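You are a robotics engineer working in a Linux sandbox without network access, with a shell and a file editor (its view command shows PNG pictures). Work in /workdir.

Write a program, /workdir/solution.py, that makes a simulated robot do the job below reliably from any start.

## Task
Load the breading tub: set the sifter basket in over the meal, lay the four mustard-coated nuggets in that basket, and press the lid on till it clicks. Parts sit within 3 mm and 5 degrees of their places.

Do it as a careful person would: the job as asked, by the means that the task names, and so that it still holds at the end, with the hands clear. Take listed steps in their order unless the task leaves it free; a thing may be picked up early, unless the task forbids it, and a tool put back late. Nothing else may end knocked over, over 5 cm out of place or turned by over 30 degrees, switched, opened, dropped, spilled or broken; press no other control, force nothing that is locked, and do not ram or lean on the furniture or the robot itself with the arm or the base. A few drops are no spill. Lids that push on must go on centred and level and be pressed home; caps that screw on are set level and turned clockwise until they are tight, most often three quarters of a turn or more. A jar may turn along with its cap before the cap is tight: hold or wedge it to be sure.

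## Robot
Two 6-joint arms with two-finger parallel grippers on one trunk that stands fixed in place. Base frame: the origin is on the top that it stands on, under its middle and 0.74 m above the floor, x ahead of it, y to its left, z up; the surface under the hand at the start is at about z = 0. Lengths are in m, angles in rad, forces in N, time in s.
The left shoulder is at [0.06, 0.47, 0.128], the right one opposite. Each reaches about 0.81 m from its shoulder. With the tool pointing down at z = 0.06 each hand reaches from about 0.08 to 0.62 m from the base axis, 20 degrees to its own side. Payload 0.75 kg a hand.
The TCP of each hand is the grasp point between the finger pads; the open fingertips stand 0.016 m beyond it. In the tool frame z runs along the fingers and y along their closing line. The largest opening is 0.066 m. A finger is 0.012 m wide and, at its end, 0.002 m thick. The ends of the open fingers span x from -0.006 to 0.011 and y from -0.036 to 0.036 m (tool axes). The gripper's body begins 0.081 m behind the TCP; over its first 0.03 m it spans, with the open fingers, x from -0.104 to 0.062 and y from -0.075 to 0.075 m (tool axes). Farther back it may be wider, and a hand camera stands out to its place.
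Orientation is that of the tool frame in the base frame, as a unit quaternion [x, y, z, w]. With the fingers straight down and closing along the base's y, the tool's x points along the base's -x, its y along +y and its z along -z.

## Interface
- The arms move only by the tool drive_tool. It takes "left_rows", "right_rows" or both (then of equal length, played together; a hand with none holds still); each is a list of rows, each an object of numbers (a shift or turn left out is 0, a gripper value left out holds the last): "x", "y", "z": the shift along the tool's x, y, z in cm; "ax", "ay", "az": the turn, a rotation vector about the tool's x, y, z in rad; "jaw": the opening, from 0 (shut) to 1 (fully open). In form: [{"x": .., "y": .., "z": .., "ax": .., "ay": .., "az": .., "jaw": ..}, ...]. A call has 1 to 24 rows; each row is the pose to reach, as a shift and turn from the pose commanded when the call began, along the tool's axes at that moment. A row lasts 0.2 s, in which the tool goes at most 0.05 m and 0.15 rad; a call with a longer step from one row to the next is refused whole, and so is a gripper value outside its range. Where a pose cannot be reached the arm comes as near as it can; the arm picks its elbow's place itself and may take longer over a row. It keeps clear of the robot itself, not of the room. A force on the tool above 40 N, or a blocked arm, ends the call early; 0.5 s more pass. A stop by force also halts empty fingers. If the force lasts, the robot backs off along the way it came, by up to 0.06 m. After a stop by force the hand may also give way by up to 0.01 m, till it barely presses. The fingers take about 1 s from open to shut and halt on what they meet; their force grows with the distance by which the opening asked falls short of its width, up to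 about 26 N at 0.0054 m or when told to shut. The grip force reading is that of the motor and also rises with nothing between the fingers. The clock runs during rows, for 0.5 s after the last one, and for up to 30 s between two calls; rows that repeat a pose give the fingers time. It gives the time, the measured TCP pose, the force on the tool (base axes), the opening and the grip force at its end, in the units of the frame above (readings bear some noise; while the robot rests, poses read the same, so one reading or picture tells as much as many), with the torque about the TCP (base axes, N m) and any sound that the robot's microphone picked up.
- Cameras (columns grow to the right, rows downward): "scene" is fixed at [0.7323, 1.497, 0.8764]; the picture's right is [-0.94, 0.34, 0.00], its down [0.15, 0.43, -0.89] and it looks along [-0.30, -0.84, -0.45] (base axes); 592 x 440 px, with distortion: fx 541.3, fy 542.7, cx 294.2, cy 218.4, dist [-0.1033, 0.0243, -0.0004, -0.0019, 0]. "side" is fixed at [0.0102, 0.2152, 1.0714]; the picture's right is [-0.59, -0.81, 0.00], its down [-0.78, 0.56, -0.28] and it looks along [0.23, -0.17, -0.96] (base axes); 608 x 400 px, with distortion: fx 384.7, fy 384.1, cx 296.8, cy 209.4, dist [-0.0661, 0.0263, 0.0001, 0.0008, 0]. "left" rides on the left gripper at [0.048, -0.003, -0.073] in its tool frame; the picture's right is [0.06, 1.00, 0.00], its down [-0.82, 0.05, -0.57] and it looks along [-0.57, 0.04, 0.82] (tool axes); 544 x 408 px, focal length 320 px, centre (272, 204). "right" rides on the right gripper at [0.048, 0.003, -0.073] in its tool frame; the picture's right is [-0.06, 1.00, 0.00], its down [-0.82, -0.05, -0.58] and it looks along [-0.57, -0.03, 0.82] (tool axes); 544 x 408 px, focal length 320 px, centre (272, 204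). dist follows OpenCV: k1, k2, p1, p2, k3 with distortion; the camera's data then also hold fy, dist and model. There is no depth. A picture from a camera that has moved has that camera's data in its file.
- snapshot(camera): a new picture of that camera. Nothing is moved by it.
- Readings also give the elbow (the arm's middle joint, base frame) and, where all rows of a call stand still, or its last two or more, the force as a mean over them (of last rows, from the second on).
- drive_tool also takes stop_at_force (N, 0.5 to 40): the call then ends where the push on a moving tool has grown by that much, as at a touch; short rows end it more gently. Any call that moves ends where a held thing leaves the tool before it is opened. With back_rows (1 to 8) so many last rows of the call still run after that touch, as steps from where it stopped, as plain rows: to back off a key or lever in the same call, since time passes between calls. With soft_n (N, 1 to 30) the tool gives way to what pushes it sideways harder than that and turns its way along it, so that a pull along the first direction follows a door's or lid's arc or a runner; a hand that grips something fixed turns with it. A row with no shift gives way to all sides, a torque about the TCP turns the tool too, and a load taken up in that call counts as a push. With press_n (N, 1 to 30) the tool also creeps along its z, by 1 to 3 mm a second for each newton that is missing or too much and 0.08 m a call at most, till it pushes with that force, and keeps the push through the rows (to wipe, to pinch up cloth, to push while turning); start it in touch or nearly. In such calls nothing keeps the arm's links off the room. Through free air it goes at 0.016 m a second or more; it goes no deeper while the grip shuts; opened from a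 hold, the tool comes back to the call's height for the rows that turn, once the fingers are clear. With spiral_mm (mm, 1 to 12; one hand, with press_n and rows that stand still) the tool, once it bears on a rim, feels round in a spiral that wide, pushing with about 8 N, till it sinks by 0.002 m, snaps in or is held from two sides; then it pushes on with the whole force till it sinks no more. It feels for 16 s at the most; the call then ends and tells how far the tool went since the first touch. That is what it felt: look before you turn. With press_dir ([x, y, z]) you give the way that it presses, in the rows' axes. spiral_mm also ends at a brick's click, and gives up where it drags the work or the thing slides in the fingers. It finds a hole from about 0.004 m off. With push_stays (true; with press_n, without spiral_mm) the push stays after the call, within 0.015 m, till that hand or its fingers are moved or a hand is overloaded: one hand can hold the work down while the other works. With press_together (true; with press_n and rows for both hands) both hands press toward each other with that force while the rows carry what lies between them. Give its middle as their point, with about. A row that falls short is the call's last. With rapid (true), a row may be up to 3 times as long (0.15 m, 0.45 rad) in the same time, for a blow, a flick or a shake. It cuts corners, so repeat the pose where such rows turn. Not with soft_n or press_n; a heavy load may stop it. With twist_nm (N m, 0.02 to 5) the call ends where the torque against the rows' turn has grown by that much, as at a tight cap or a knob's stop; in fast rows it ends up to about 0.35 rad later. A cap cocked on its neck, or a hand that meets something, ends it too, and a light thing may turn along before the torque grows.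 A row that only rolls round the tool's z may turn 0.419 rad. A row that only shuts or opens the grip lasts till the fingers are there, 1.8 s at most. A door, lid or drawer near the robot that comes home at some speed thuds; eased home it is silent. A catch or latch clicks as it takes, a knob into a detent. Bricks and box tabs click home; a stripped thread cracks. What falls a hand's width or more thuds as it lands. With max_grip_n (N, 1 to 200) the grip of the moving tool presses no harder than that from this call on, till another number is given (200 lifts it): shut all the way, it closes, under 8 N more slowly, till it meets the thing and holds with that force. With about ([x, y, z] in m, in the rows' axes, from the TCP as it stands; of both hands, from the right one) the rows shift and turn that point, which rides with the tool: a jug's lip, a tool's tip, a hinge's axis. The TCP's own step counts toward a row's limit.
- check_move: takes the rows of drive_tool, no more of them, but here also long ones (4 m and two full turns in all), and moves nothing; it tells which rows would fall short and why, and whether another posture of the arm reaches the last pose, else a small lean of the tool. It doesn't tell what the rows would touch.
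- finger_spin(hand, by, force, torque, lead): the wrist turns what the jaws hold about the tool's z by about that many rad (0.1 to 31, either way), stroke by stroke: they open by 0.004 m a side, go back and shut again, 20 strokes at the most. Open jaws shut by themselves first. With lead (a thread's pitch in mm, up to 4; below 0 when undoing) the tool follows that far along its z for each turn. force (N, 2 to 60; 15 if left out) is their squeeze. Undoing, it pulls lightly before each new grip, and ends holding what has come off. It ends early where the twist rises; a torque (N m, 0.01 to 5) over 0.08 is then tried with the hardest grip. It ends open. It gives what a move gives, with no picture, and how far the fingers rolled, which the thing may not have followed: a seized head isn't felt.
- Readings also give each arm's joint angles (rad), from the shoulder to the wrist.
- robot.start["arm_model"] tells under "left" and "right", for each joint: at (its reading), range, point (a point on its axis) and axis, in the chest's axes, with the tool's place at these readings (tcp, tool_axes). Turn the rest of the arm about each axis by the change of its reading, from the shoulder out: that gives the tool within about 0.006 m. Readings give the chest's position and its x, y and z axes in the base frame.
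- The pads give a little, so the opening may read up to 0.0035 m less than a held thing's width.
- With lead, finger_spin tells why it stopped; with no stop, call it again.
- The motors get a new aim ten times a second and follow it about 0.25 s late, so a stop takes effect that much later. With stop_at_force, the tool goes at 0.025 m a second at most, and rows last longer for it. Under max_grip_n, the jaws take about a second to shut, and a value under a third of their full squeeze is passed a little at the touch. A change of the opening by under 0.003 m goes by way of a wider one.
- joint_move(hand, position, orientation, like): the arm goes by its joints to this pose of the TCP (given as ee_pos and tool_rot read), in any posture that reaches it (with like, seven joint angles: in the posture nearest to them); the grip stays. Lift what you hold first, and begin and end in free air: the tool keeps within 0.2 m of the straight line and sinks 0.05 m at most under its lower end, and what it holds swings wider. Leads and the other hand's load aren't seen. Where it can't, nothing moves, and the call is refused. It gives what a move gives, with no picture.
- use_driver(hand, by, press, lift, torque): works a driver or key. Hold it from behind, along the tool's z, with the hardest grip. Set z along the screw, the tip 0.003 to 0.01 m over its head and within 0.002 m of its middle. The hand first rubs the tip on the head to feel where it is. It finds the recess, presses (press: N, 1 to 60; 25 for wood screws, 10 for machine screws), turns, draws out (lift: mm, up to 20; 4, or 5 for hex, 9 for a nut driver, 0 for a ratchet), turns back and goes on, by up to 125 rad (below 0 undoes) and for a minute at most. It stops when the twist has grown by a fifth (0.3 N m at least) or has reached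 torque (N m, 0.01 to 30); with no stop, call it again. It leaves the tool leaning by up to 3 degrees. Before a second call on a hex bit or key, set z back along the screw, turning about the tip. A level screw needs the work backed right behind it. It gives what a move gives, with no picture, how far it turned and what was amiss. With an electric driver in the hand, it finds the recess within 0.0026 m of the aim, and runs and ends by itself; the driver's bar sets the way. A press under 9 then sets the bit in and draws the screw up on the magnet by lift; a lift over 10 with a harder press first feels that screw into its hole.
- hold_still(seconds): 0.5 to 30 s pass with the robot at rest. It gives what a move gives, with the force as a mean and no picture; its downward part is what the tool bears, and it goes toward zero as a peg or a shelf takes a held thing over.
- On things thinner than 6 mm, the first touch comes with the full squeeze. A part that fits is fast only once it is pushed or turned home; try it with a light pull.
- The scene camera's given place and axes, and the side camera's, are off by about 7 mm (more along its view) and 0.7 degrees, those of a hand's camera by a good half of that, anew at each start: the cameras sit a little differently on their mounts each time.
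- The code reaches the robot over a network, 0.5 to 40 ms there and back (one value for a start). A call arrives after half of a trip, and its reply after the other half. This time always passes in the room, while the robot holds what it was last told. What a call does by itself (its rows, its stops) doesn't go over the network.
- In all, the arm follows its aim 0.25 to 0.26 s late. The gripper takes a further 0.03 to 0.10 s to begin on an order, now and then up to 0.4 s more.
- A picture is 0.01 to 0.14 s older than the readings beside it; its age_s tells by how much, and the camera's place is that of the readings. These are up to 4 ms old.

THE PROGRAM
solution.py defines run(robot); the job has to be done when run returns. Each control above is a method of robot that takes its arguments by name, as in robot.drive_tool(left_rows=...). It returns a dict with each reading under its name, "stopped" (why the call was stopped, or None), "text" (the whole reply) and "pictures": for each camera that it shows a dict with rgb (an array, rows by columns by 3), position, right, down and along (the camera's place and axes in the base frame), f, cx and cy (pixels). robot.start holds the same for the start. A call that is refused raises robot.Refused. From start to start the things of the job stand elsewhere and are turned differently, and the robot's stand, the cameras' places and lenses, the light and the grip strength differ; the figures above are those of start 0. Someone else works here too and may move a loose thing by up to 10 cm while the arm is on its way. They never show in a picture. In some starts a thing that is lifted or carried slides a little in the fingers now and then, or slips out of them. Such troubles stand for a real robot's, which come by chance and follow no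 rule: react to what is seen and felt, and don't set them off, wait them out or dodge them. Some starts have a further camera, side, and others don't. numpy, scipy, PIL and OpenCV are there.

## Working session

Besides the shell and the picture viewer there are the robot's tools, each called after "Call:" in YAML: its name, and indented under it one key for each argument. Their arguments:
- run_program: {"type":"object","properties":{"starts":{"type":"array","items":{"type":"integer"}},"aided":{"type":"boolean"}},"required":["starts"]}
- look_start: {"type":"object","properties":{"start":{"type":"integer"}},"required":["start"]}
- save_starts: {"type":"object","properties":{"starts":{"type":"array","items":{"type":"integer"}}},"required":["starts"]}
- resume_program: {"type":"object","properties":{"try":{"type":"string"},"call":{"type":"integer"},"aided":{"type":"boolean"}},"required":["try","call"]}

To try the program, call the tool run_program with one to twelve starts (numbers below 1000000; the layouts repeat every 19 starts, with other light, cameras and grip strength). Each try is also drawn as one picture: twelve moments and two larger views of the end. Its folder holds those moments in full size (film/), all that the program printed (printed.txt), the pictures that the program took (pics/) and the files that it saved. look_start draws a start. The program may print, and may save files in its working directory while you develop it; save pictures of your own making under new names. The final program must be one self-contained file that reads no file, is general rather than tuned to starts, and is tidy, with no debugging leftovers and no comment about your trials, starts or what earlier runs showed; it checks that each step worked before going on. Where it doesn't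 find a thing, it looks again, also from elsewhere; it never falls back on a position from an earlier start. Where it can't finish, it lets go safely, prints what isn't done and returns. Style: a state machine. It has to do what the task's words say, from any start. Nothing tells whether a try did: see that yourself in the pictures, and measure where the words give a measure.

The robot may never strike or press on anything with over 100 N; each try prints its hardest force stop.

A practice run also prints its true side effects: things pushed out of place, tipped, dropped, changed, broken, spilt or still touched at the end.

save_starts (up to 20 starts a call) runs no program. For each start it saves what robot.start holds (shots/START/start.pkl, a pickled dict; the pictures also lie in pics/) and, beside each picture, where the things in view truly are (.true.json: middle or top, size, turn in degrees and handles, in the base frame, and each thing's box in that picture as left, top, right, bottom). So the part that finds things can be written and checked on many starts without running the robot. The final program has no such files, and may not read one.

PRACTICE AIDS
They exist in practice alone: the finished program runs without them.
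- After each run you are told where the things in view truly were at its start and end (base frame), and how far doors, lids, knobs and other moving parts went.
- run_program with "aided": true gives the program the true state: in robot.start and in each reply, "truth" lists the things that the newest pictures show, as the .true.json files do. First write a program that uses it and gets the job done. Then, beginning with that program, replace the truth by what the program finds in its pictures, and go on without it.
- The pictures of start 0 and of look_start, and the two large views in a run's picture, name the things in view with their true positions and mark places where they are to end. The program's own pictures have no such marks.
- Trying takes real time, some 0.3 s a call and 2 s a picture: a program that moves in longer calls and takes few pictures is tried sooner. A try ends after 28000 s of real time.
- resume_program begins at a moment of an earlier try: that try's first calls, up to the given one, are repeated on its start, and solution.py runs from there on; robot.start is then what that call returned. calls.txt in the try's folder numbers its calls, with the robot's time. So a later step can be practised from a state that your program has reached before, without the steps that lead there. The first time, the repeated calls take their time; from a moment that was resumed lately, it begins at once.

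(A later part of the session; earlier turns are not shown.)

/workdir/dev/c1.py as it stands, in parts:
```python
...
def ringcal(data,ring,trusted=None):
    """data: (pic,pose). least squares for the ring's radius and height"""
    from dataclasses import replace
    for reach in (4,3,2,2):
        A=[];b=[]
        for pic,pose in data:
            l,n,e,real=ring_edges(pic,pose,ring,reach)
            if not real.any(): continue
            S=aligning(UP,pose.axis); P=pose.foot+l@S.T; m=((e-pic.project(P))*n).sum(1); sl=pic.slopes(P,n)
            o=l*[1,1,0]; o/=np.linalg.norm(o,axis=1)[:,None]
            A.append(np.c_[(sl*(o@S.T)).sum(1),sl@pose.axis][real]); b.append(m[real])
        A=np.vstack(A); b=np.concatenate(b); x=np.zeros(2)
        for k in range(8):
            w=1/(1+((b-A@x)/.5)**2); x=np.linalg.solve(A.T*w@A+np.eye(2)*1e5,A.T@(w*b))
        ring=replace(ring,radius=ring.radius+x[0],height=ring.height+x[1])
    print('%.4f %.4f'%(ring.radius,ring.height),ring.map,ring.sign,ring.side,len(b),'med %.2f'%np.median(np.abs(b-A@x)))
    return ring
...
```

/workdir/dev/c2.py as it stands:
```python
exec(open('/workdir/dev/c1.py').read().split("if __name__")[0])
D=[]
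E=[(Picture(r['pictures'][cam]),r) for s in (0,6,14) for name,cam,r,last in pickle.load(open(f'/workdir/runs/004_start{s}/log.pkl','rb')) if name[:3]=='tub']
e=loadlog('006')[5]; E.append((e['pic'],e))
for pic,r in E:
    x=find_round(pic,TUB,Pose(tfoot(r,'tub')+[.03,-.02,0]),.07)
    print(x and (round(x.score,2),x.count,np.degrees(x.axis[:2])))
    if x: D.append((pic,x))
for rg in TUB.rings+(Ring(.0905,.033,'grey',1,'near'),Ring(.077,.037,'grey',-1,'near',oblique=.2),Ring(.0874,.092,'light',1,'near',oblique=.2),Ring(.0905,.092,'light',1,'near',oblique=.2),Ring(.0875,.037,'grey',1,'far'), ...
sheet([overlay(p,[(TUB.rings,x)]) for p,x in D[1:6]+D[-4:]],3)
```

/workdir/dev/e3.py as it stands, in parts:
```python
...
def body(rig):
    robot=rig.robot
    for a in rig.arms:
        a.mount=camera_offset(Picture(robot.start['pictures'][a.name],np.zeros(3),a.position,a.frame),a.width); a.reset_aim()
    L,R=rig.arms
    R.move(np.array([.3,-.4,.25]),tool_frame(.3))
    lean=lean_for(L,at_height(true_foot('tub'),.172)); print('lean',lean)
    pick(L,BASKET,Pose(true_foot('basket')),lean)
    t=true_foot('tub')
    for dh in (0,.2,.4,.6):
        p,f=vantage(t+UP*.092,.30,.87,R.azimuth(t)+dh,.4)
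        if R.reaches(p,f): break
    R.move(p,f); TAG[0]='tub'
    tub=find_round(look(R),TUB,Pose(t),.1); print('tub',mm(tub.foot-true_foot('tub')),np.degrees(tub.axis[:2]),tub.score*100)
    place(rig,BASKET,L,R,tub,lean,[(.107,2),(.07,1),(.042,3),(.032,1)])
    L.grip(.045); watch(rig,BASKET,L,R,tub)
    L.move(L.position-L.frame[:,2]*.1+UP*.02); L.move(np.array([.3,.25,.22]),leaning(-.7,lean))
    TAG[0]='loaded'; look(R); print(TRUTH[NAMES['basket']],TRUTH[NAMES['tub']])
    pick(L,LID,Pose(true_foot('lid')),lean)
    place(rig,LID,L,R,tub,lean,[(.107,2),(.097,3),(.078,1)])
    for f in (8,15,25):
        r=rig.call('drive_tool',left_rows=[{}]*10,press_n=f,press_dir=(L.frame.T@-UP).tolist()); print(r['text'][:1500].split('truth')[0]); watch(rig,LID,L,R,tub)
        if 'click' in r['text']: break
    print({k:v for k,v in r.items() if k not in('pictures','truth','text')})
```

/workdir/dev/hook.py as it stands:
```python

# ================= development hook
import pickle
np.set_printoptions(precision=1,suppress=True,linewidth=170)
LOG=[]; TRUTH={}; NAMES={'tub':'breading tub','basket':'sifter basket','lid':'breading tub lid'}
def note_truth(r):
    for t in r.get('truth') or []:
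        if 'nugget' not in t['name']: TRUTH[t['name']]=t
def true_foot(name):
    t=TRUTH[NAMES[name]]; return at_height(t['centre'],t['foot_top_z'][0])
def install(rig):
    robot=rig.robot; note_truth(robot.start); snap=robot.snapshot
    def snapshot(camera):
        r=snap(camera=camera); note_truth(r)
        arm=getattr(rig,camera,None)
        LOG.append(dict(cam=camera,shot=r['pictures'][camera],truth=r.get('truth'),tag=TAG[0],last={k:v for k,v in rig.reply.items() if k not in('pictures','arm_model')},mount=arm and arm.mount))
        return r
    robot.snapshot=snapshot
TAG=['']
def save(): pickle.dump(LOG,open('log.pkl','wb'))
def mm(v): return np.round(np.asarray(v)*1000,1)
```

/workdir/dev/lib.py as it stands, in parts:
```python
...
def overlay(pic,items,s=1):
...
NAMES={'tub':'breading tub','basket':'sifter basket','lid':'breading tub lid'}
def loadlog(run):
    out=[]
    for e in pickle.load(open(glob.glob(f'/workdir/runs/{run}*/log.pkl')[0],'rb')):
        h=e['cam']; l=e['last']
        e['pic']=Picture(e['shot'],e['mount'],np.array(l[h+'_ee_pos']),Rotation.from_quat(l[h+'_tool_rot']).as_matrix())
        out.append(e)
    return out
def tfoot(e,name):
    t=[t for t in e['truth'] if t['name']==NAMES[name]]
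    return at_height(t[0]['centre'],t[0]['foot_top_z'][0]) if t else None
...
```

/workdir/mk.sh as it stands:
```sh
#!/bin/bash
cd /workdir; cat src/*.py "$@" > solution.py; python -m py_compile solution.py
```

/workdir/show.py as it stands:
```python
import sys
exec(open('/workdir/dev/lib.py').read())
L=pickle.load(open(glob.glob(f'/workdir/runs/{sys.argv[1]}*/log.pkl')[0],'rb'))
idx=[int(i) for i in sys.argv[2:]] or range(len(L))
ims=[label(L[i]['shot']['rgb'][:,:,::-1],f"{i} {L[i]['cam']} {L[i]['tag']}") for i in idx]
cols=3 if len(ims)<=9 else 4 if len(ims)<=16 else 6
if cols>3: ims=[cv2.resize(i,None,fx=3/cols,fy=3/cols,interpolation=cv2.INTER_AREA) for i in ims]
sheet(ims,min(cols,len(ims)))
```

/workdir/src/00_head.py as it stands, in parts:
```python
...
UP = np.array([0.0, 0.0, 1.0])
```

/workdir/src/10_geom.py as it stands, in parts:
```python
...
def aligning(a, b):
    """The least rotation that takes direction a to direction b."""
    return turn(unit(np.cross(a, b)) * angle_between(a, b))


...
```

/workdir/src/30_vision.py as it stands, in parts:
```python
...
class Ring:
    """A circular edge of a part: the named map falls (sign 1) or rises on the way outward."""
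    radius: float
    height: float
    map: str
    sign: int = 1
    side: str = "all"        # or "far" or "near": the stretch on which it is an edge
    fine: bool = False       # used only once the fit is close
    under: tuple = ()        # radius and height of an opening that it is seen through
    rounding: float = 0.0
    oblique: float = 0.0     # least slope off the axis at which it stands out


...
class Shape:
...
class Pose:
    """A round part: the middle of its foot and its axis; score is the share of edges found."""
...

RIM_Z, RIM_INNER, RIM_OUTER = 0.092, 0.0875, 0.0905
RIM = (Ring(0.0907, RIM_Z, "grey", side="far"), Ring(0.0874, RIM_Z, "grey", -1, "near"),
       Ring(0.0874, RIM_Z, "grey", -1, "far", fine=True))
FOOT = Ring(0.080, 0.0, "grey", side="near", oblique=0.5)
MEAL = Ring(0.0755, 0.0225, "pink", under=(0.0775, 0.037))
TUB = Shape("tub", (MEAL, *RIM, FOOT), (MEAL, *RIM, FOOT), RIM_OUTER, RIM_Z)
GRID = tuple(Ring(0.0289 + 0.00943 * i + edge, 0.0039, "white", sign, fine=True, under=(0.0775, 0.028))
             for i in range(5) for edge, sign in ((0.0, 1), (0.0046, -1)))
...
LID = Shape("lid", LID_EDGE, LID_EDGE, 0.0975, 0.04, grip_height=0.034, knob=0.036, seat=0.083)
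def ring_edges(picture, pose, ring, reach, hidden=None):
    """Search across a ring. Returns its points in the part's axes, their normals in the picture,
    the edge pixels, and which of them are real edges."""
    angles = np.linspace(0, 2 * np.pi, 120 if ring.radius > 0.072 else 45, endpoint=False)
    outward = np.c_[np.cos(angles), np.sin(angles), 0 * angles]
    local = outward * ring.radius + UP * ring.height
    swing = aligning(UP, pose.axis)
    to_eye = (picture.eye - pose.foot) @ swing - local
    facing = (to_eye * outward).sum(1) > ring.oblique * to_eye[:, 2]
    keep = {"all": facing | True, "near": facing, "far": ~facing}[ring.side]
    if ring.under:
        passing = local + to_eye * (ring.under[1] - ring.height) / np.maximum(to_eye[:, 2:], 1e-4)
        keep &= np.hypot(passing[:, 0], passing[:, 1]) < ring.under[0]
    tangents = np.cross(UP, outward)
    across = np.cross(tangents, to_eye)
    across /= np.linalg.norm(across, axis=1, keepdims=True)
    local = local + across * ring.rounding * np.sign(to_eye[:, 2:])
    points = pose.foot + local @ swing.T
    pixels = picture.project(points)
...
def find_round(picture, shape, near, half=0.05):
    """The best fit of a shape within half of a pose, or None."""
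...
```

```bash
cd /workdir; python - <<'E'
s=open('src/30_vision.py').read()
a=s.index('RIM = ('); b=s.index('GRID = tuple')
s=s[:a]+'''RIM = (Ring(0.0905, RIM_Z, "grey", 1, FAR), Ring(0.0875, 0.0917, "grey", -1, NEAR),
       Ring(0.0876, 0.0915, "grey", -1, (-0.9, 0.0), fine=True))
FOOT = Ring(0.080, 0.0, "grey", 1, (0.4, 99.0))
MEAL = Ring(0.0756, 0.0224, "pink", under=(0.0775, 0.037))
TUB = Shape("tub", (MEAL, *RIM, FOOT), (MEAL, *RIM, FOOT), RIM_OUTER, RIM_Z)
'''+s[b:]
s=s.replace("""    oblique: float = 0.0     # least slope off the axis at which it stands out
""","")
s=s.replace("""    side: str = "all"        # or "far" or "near": the stretch on which it is an edge
""","""    span: tuple = (-99.0, 99.0)   # outward slopes of the line of sight at which it is an edge
""")
s=s.replace("""    facing = (to_eye * outward).sum(1) > ring.oblique * to_eye[:, 2]
    keep = {"all": facing | True, "near": facing, "far": ~facing}[ring.side]
""","""    slope = (to_eye * outward).sum(1) / np.maximum(to_eye[:, 2], 0.01)
    keep = (ring.span[0] < slope) & (slope <= ring.span[1])
""")
s=s.replace('side="far"','span=FAR').replace('side="near"','span=NEAR')
s=s.replace("RIM_Z, RIM_INNER,","FAR, NEAR = (-99.0, 0.0), (0.0, 99.0)\nRIM_Z, RIM_INNER,")
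open('src/30_vision.py','w').write(s)
E
sed -i 's/ring.side/ring.span/; s/    A=np.vstack(A); b=/    if not A: print("none",ring); return\n        A=np.vstack(A); b=/' dev/c1.py
sed -i "s/^for rg in TUB.rings+.*/for rg in TUB.rings+(Ring(.0905,.033,'grey',1,NEAR),Ring(.077,.037,'grey',-1,(.2,9)),Ring(.0874,.092,'light',1,(.2,9)),Ring(.0905,.092,'light',1,(.2,9)),Ring(.0875,.037,'grey',1,FAR),Ring(.077,.037,'grey',-1,FAR)): ringcal(D,rg)/" dev/c2.py; python dev/c2.py
```

```text
(0.91, 264, array([ 2. , -0.9]))
(0.92, 223, array([ 2.9, -1.3]))
(0.91, 198, array([ 0.1, -0.9]))
(0.76, 161, array([0.1, 1.7]))
(0.63, 126, array([-1.3,  1.2]))
(0.83, 163, array([0.4, 0.2]))
(0.86, 284, array([-2.1, -0.3]))
(0.94, 268, array([-1.6, -0.5]))
(0.81, 180, array([-3.2,  0.5]))
(0.77, 162, array([-3.2,  0.8]))
(0.7, 145, array([-4.1,  1.3]))
(0.78, 159, array([-3.1,  0.6]))
(0.9, 297, array([ 1.1, -2.8]))
(1.0, 284, array([ 1.1, -2.5]))
(0.8, 190, array([ 0.8, -2.7]))
(0.81, 177, array([ 1.8, -2.5]))
(0.73, 147, array([ 1.3, -2.7]))
(0.85, 184, array([ 1.2, -2.7]))
(0.66, 148, array([-3.5,  0.9]))
0.0756 0.0224 pink 1 (-99.0, 99.0) 1714 med 0.06
0.0905 0.0921 grey 1 (-99.0, 0.0) 1164 med 0.14
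0.0874 0.0915 grey -1 (0.0, 99.0) 391 med 0.37
0.0875 0.0914 grey -1 (-0.9, 0.0) 638 med 0.10
none Ring(radius=0.08, height=0.0, map='grey', sign=1, span=(0.4, 99.0), fine=False, under=(), rounding=0.0)
0.0897 0.0310 grey 1 (0.0, 99.0) 54 med 0.68
0.0773 0.0380 grey -1 (0.2, 9) 289 med 0.39
0.0871 0.0912 light 1 (0.2, 9) 245 med 0.23
0.0905 0.0914 light 1 (0.2, 9) 328 med 0.24
0.0862 0.0366 grey 1 (-99.0, 0.0) 1488 med 0.14
0.0779 0.0361 grey -1 (-99.0, 0.0) 1298 med 0.16
```

View /workdir/tmp/a.png

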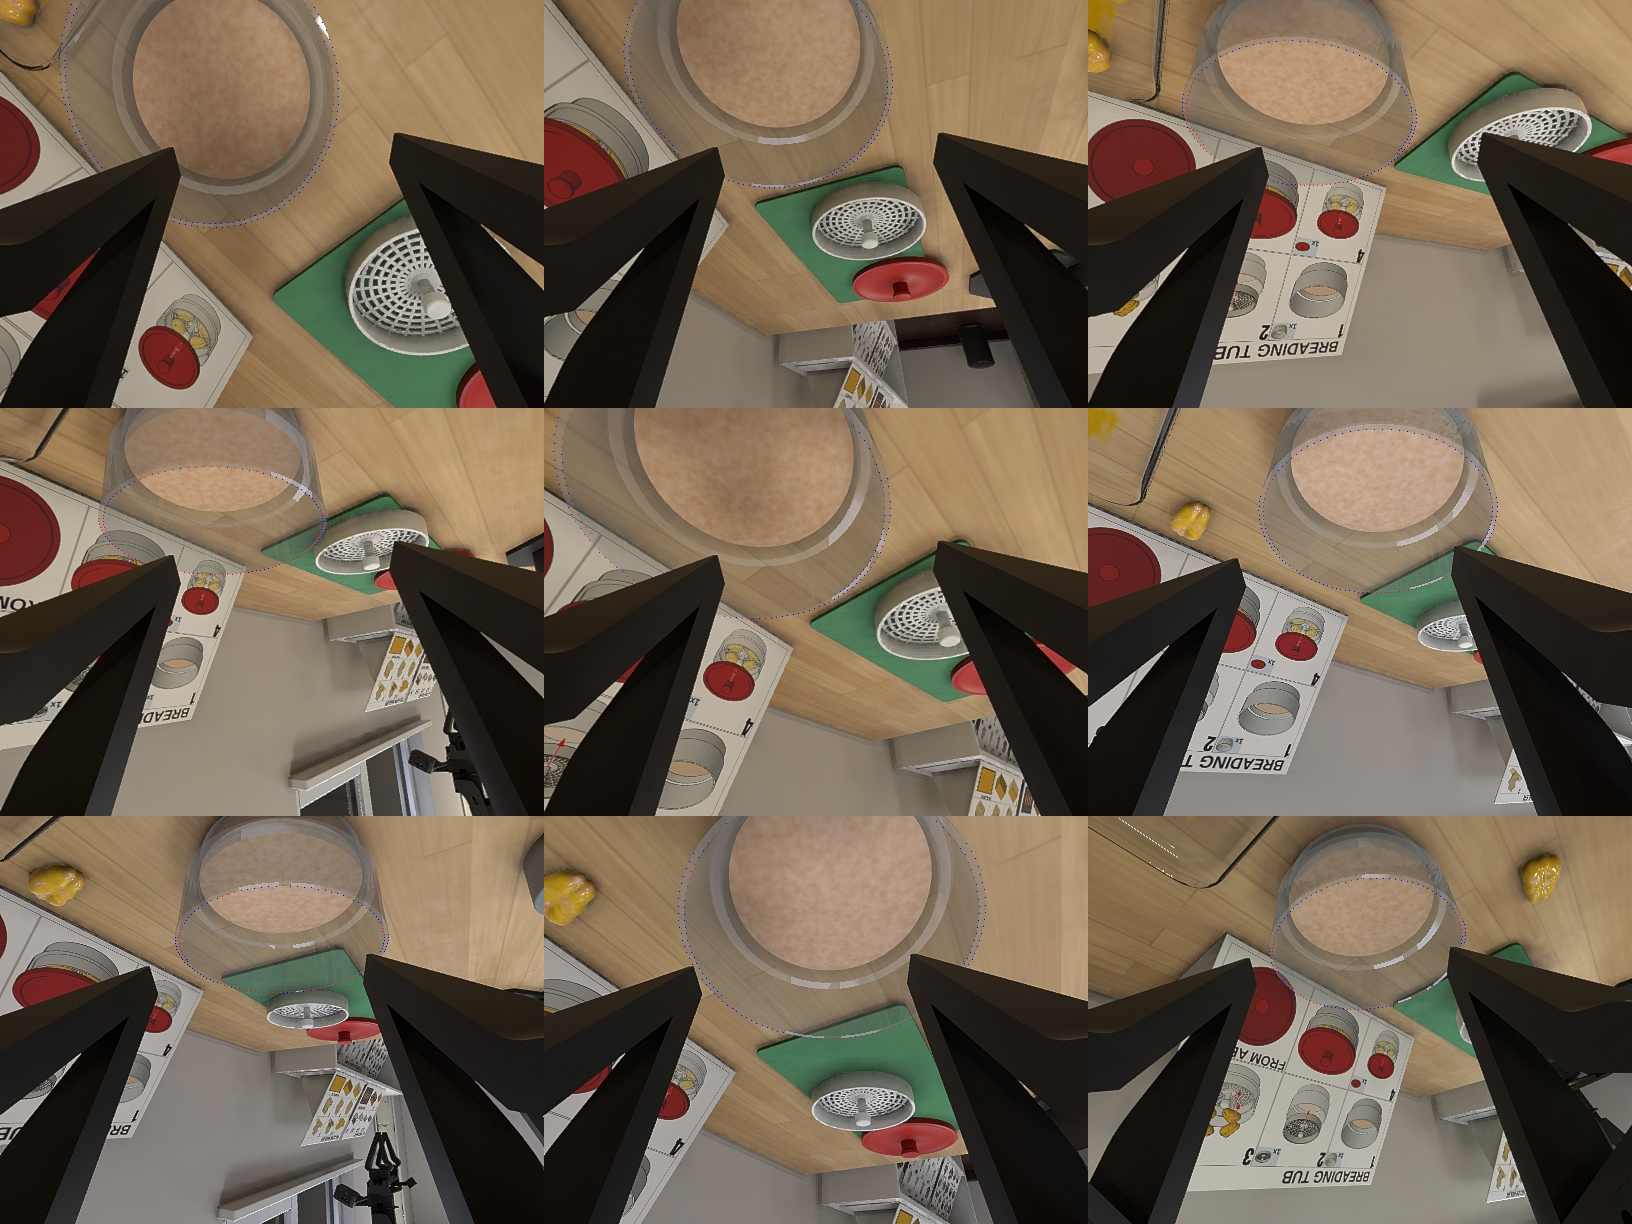

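```bash
cd /workdir; cat > dev/c3.py <<'E'
exec(open('/workdir/dev/c1.py').read().split("if __name__")[0])
e=loadlog('006')[5]; pic=e['pic']; x=find_round(pic,TUB,Pose(tfoot(e,'tub')),.07)
for r in (.072,.076,.08): ringcal([(pic,x)],Ring(r,0.0,'grey',1,(.35,9)))
ringcal([(pic,x)],Ring(.09,0.033,'grey',1,(0,.35)))
E
python dev/c3.py; sed -i 's/FOOT = Ring(0.080, 0.0/FOOT = Ring(0.076, 0.0/' src/30_vision.py; sed -i 's/.30,.87,R.azimuth(t)+dh,.4)/.30,.87,R.azimuth(t)+dh,.45)/' dev/e3.py; ./mk.sh dev/hook.py dev/e3.py
```

```text
0.0763 0.0024 grey 1 (0.35, 9) 28 med 0.05
0.0765 0.0026 grey 1 (0.35, 9) 28 med 0.05
none Ring(radius=0.08, height=0.0, map='grey', sign=1, span=(0.35, 9), fine=False, under=(), rounding=0.0)
0.0874 0.0344 grey 1 (0, 0.35) 17 med 0.09
```

Call:
run_program:
  starts: [6]
  aided: true

```text
start 6: the program ran to its end; ended at 82 s after 72 calls; force stops 0; side effects: breader lid is still touched; picture: runs/007_start6/film.png
truly, at the start (base frame, m): breading tub middle [0.309, -0.083, 0.046], turned 3.0 degrees; sifter basket middle [0.246, 0.191, 0.032], turned -173.0 degrees; mustard-coated catfish nugget middle [0.153, 0.033, 0.011], turned -15.0 degrees; mustard-coated catfish nugget middle [0.236, -0.29, 0.016], turned 50.0 degrees; mustard-coated catfish nugget middle [0.309, -0.261, 0.016], turned 16.0 degrees; mustard-coated catfish nugget middle [0.178, -0.388, 0.011], turned 17.0 degrees; breading tub lid middle [0.285, 0.46, 0.028], turned 61.0 degrees; square glass dish middle [0.305, -0.305, 0.014], turned -90.0 degrees; green drying board middle [0.305, 0.327, 0.004], turned -89.0 degrees; breading tub leaflet middle [0.552, 0.058, 0.133], turned -90.0 degrees
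truly, at the end (base frame, m): breading tub middle [0.31, -0.083, 0.046], turned 3.0 degrees; sifter basket middle [0.306, -0.085, 0.062], turned 179.0 degrees; mustard-coated catfish nugget middle [0.153, 0.033, 0.011], turned -15.0 degrees; mustard-coated catfish nugget middle [0.236, -0.29, 0.016], turned 50.0 degrees; mustard-coated catfish nugget middle [0.309, -0.261, 0.016], turned 16.0 degrees; mustard-coated catfish nugget middle [0.178, -0.388, 0.011], turned 17.0 degrees; breading tub lid middle [0.307, -0.097, 0.11], turned -2.0 degrees; square glass dish middle [0.305, -0.305, 0.014], turned -90.0 degrees; breading tub leaflet middle [0.552, 0.058, 0.133], turned -90.0 degrees; green drying board middle [0.305, 0.327, 0.004], turned -89.0 degrees
 -0.2099, 0.2429]
right_tool_rot: [-0.469, 0.857, 0.103, 0.188]
right_wrist_force: [0.7, -0.3, -0.2]
right_mean force: [0.33, -0.64, 0.0]
right_moment: [0.03, 0.03, 0.08]
right_width: 0.066
right_gripper_force: 0.0
right_joint angles: [1.004, -0.445, 0.0, 2.018, -0.002, 1.138, 0.002]
right_elbow: [0.0159, -0.5353, 0.4226]
left joints allow a turn about the tool's z of: [2.967, -2.967]
chest position: [-0.0001, 0.0, 0.1281]
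chest axes: [[1.0, 0.0, 0.0001], [0.0, 1.0, 0.0], [-0.0001, 0.0, 1.0]]
seen [ 1.2 -6.5 84.9] true [ -2. -12.  86.] tilt 2.7 2 score 0.92 [-0.3 -2.1 14. ]
time: 82.0
left_ee_pos: [0.3048, -0.1017, 0.1237]
left_tool_rot: [0.524, 0.812, -0.139, 0.216]
left_wrist_force: [-2.7, 1.1, 26.4]
left_mean force: [-2.0, 0.05, 22.15]
left_moment: [0.73, -0.31, 0.17]
left_width: 0.031
left_gripper_force: 33.0
left_joint angles: [1.171, 0.632, 0.0, 1.065, -0.016, 0.927, 0.03]
left_elbow: [0.1489, 0.2641, 0.3334]
right_ee_pos: [0.2256, -0.2098, 0.2429]
right_tool_rot: [-0.469, 0.857, 0.103, 0.188]
right_wrist_force: [0.2, -0.2, -0.8]
right_mean force: [0.03, -0.44, -0.1]
right_moment: [0.02, 0.03, 0.02]
right_width: 0.066
right_gripper_force: 0.0
right_joint angles: [1.005, -0.445, 0.0, 2.018, -0.002, 1.138, 0.002]
right_elbow: [0.0177, -0.5372, 0.4254]
left joints allow a turn about the tool's z of: [2.967, -2.967]
chest position: [-0.0001, 0.0, 0.1281]
chest axes: [[1.0, 0.0, 0.0003], [0.0, 1.0, -0.0001], [-0.0003, 0.0001, 1.0]]
seen [ 2.1 -8.5 83.9] true [ -3. -14.  82.] tilt 5.0 4 score 0.90 [-2.7  1.1 26.4]
{'stopped': None, 'time': 82.0, 'left_ee_pos': [0.3048, -0.1017, 0.1237], 'left_tool_rot': [0.524, 0.812, -0.139, 0.216], 'left_wrist_force': [-2.7, 1.1, 26.4], 'left_mean force': [-2.0, 0.05, 22.15], 'left_moment': [0.73, -0.31, 0.17], 'left_width': 0.031, 'left_gripper_force': 33.0, 'left_joint angles': [1.171, 0.632, 0.0, 1.065, -0.016, 0.927, 0.03], 'left_elbow': [0.1489, 0.2641, 0.3334], 'right_ee_pos': [0.2256, -0.2098, 0.2429], 'right_tool_rot': [-0.469, 0.857, 0.103, 0.188], 'right_wrist_force': [0.2, -0.2, -0.8], 'right_mean force': [0.03, -0.44, -0.1], 'right_moment': [0.02, 0.03, 0.02], 'right_width': 0.066, 'right_gripper_force': 0.0, 'right_joint angles': [1.005, -0.445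, 0.0, 2.018, -0.002, 1.138, 0.002], 'right_elbow': [0.0177, -0.5372, 0.4254], "left joints allow a turn about the tool's z of": [2.967, -2.967], 'chest position': [-0.0001, 0.0, 0.1281], 'chest axes': [[1.0, 0.0, 0.0003], [0.0, 1.0, -0.0001], [-0.0003, 0.0001, 1.0]]}
```

```bash
cd /workdir; grep -E "^(seen|lean|basket|lid|tub|moved|no part|STOP|\{'name|left_ee|left_wrist|left_mean|sound)" runs/007_start6/printed.txt | cut -c1-250; python show.py 007 6 7 8 9 11 12 13 14 15 17 18 21 23 26 27 29
```

```text
lean 0.4
basket 0.16 [-2.1 -8.7 47.1] [0.  2.2] 88.23529411764706
basket 0.08 [-2.3 -6.5 45.1] [-0.   2.2] 79.64989059080962
moved [-1.  0.  0.] {'name': 'sifter basket', 'centre': [0.245, 0.191, 0.032], 'size': [0.165, 0.165, 0.048], 'yaw': -173.0, 'tilt': 0, 'foot_top_z': [0.008, 0.056]}
tub [4.3 8.8 4.6] [-3.5  0.7] 74.10714285714286
seen [  1.6   2.8 128.2] true [  1.   3. 129.] tilt 0.2 0 score 0.88 [-4.7 10.8 -3.3]
seen [  0.8   0.6 105.2] true [  1.   1. 105.] tilt 0.4 0 score 0.88 [1.9 0.3 1.2]
seen [  0.   -0.3 104.3] true [  0.   1. 105.] tilt 0.1 0 score 0.89 [  5.5 -12.6   1.1]
no part {'name': 'sifter basket', 'centre': [0.309, -0.082, 0.095], 'size': [0.165, 0.165, 0.048], 'yaw': 179.0, 'tilt': 0, 'foot_top_z': [0.071, 0.119]}
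no part {'name': 'sifter basket', 'centre': [0.306, -0.084, 0.062], 'size': [0.165, 0.165, 0.048], 'yaw': 179.0, 'tilt': 0, 'foot_top_z': [0.038, 0.086]}
{'name': 'sifter basket', 'centre': [0.306, -0.084, 0.062], 'size': [0.165, 0.165, 0.048], 'yaw': 179.0, 'tilt': 0, 'foot_top_z': [0.038, 0.086]} {'name': 'breading tub', 'centre': [0.309, -0.083, 0.046], 'size': [0.181, 0.181, 0.092], 'yaw': 3.0, 't
lid 0.16 [ 5.6 -3.6 33.9] [-1.6  1.2] 100.0
lid 0.08 [ 3.  -2.4 33.1] [-1.5  1.3] 100.0
moved [ 1. -3.  0.] {'name': 'breading tub lid', 'centre': [0.286, 0.457, 0.028], 'size': [0.195, 0.195, 0.04], 'yaw': 60.0, 'tilt': 0, 'foot_top_z': [0.008, 0.048]}
seen [  7.8  10.3 121.6] true [  6.   5. 126.] tilt 0.8 1 score 0.76 [-4.4 10.  -3.5]
seen [  1.4  -0.2 105.6] true [ -2.  -5. 110.] tilt 0.2 1 score 0.92 [-0.2  0.6  0.9]
seen [  0.5  -0.8 108.3] true [ -3.  -5. 113.] tilt 0.2 1 score 0.88 [  5.4 -13.3   0.6]
seen [-0.7  1.1 95.9] true [ -4.  -3. 100.] tilt 0.4 1 score 0.89 [  6.1 -12.5   0. ]
seen [ 0.1 -1.5 96.3] true [ -3.  -6. 100.] tilt 0.3 1 score 0.91 [-4.2 11.2 -3.5]
seen [-1.1 -1.  98.8] true [ -4.  -5. 102.] tilt 0.4 1 score 0.90 [  4.5 -12.2  -0.6]
seen [-0.8 -5.1 86.4] true [-4. -9. 92.] tilt 0.6 0 score 0.98 [ 1.  -3.5  5.1]
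left_ee_pos: [0.3035, -0.0965, 0.1259]
left_wrist_force: [1.9, -6.4, 9.0]
left_mean force: [0.96, -5.22, 9.01]
seen [ 0.3 -5.7 85.7] true [ -3. -10.  90.] tilt 1.1 1 score 0.90 [ 1.9 -6.4  9. ]
left_ee_pos: [0.3043, -0.0986, 0.1249]
left_wrist_force: [-0.3, -2.1, 14.0]
left_mean force: [0.05, -3.55, 13.03]
seen [ 1.2 -6.5 84.9] true [ -2. -12.  86.] tilt 2.7 2 score 0.92 [-0.3 -2.1 14. ]
left_ee_pos: [0.3048, -0.1017, 0.1237]
left_wrist_force: [-2.7, 1.1, 26.4]
left_mean force: [-2.0, 0.05, 22.15]
seen [ 2.1 -8.5 83.9] true [ -3. -14.  82.] tilt 5.0 4 score 0.90 [-2.7  1.1 26.4]Traceback (most recent call last):
  File "/workdir/show.py", line 5, in <module>
    ims=[label(L[i]['shot']['rgb'][:,:,::-1],f"{i} {L[i]['cam']} {L[i]['tag']}") for i in idx]
               ~^^^
IndexError: list index out of range
```

View /workdir/tmp/a.png

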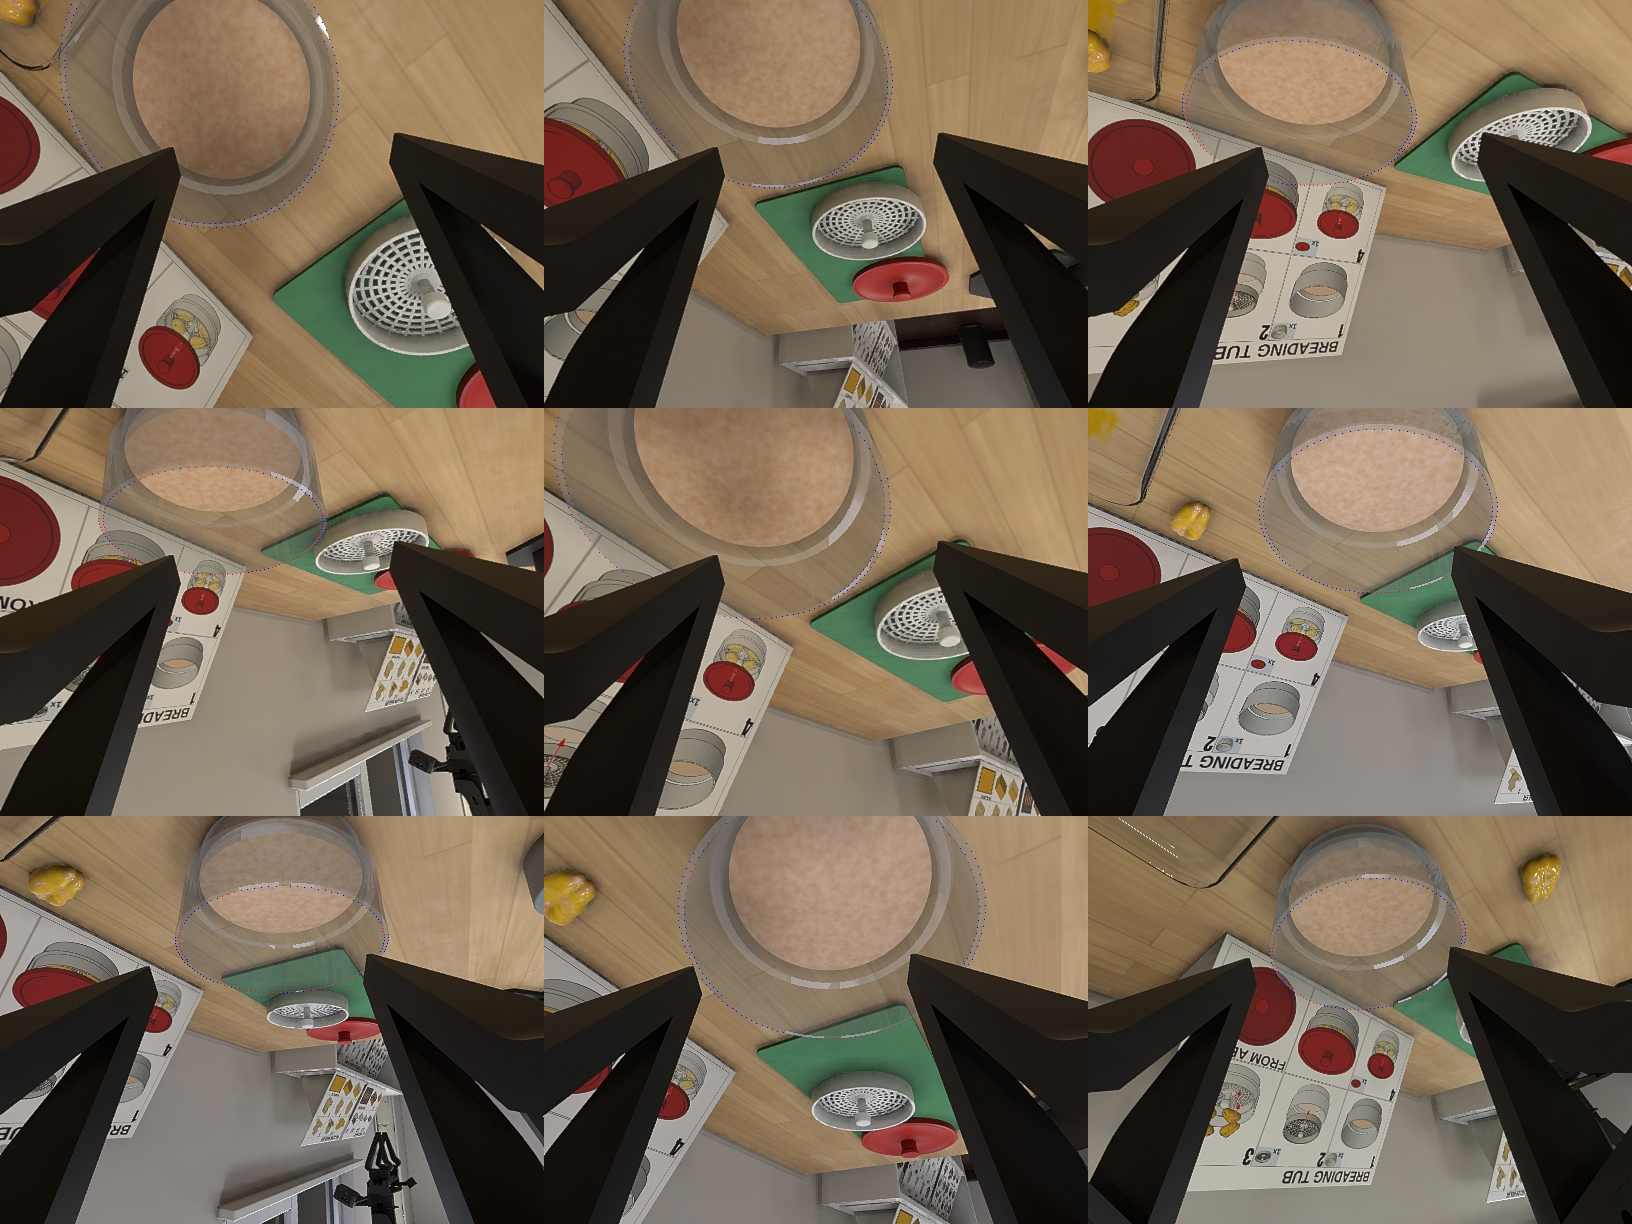

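```bash
cd /workdir; python show.py 007 6 8 9 10 11 15 17 23 26
```

```text
(no output)
```

View /workdir/tmp/a.png

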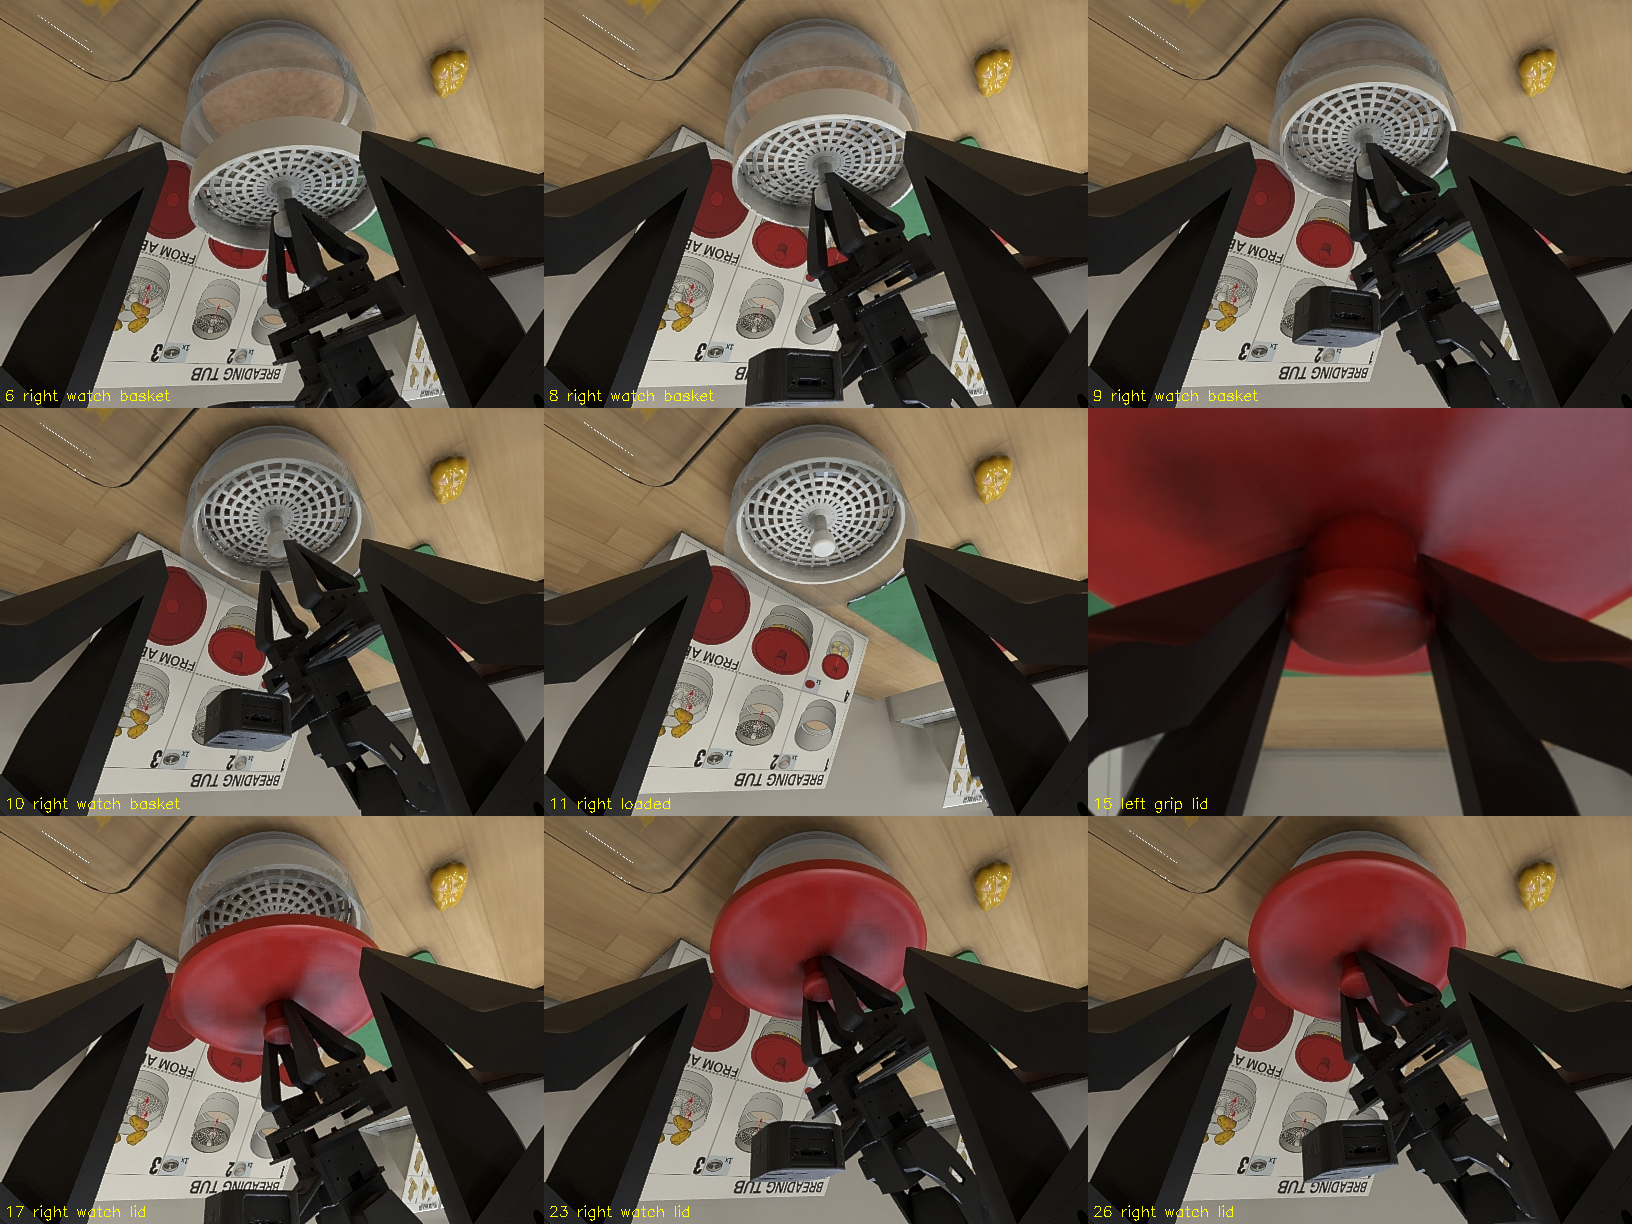

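```bash
cd /workdir; cat > dev/c4.py <<'E'
exec(open('/workdir/dev/c1.py').read().split("if __name__")[0])
L=loadlog('007'); tub=find_round(L[5]['pic'],TUB,Pose(tfoot(L[5],'tub')),.07); S=aligning(UP,tub.axis)
D=[]
for e in L[17:24]:
    c=[t for t in e['truth'] if t['name']==NAMES['lid']][0]['centre']
    tp=tub.foot+S@(c-UP*.02-tfoot(L[5],'tub'))
    x=find_round(e['pic'],LID,Pose(tp,tub.axis),.02)
    print((x.foot-tp)*1000,np.degrees(x.axis-tub.axis))
    D.append((e['pic'],Pose(tp,x.axis)))
for rg in (Ring(.0955,.011,'red',1,FAR,rounding=.002),Ring(.0975,.012,'red',1,FAR),Ring(.0975,0,'red',1,NEAR),Ring(.097,.012,'light',1,(.2,9)),Ring(.018,.04,'light',1,FAR)): ringcal(D,rg)
cv2.imwrite('tmp/a.png',np.vstack([overlay(D[i][0],[],4)[:900,600:1600] for i in (5,)]))
E
python dev/c4.py
```

```text
[ 2.2  5.3 -5.4] [ 0.6 -0.4  0. ]
[ 3.7  4.7 -5.2] [-0.2 -0.2 -0. ]
[ 3.9  4.2 -5.5] [-0.1  0.2 -0. ]
[ 3.7  4.  -5.9] [-0.1 -0.4 -0. ]
[ 3.4  4.4 -5.6] [-0.2  0.1 -0. ]
[ 3.2  3.9 -5. ] [-0.3  0.2 -0. ]
[ 3.5  3.8 -5.5] [ 0.5 -0.3  0. ]
0.0932 0.0101 red 1 (-99.0, 0.0) 223 med 0.33
0.0948 0.0113 red 1 (-99.0, 0.0) 223 med 0.27
0.0946 -0.0022 red 1 (0.0, 99.0) 292 med 0.37
0.0949 0.0091 light 1 (0.2, 9) 253 med 0.34
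0.0164 0.0411 light 1 (-99.0, 0.0) 5 med 0.33
```

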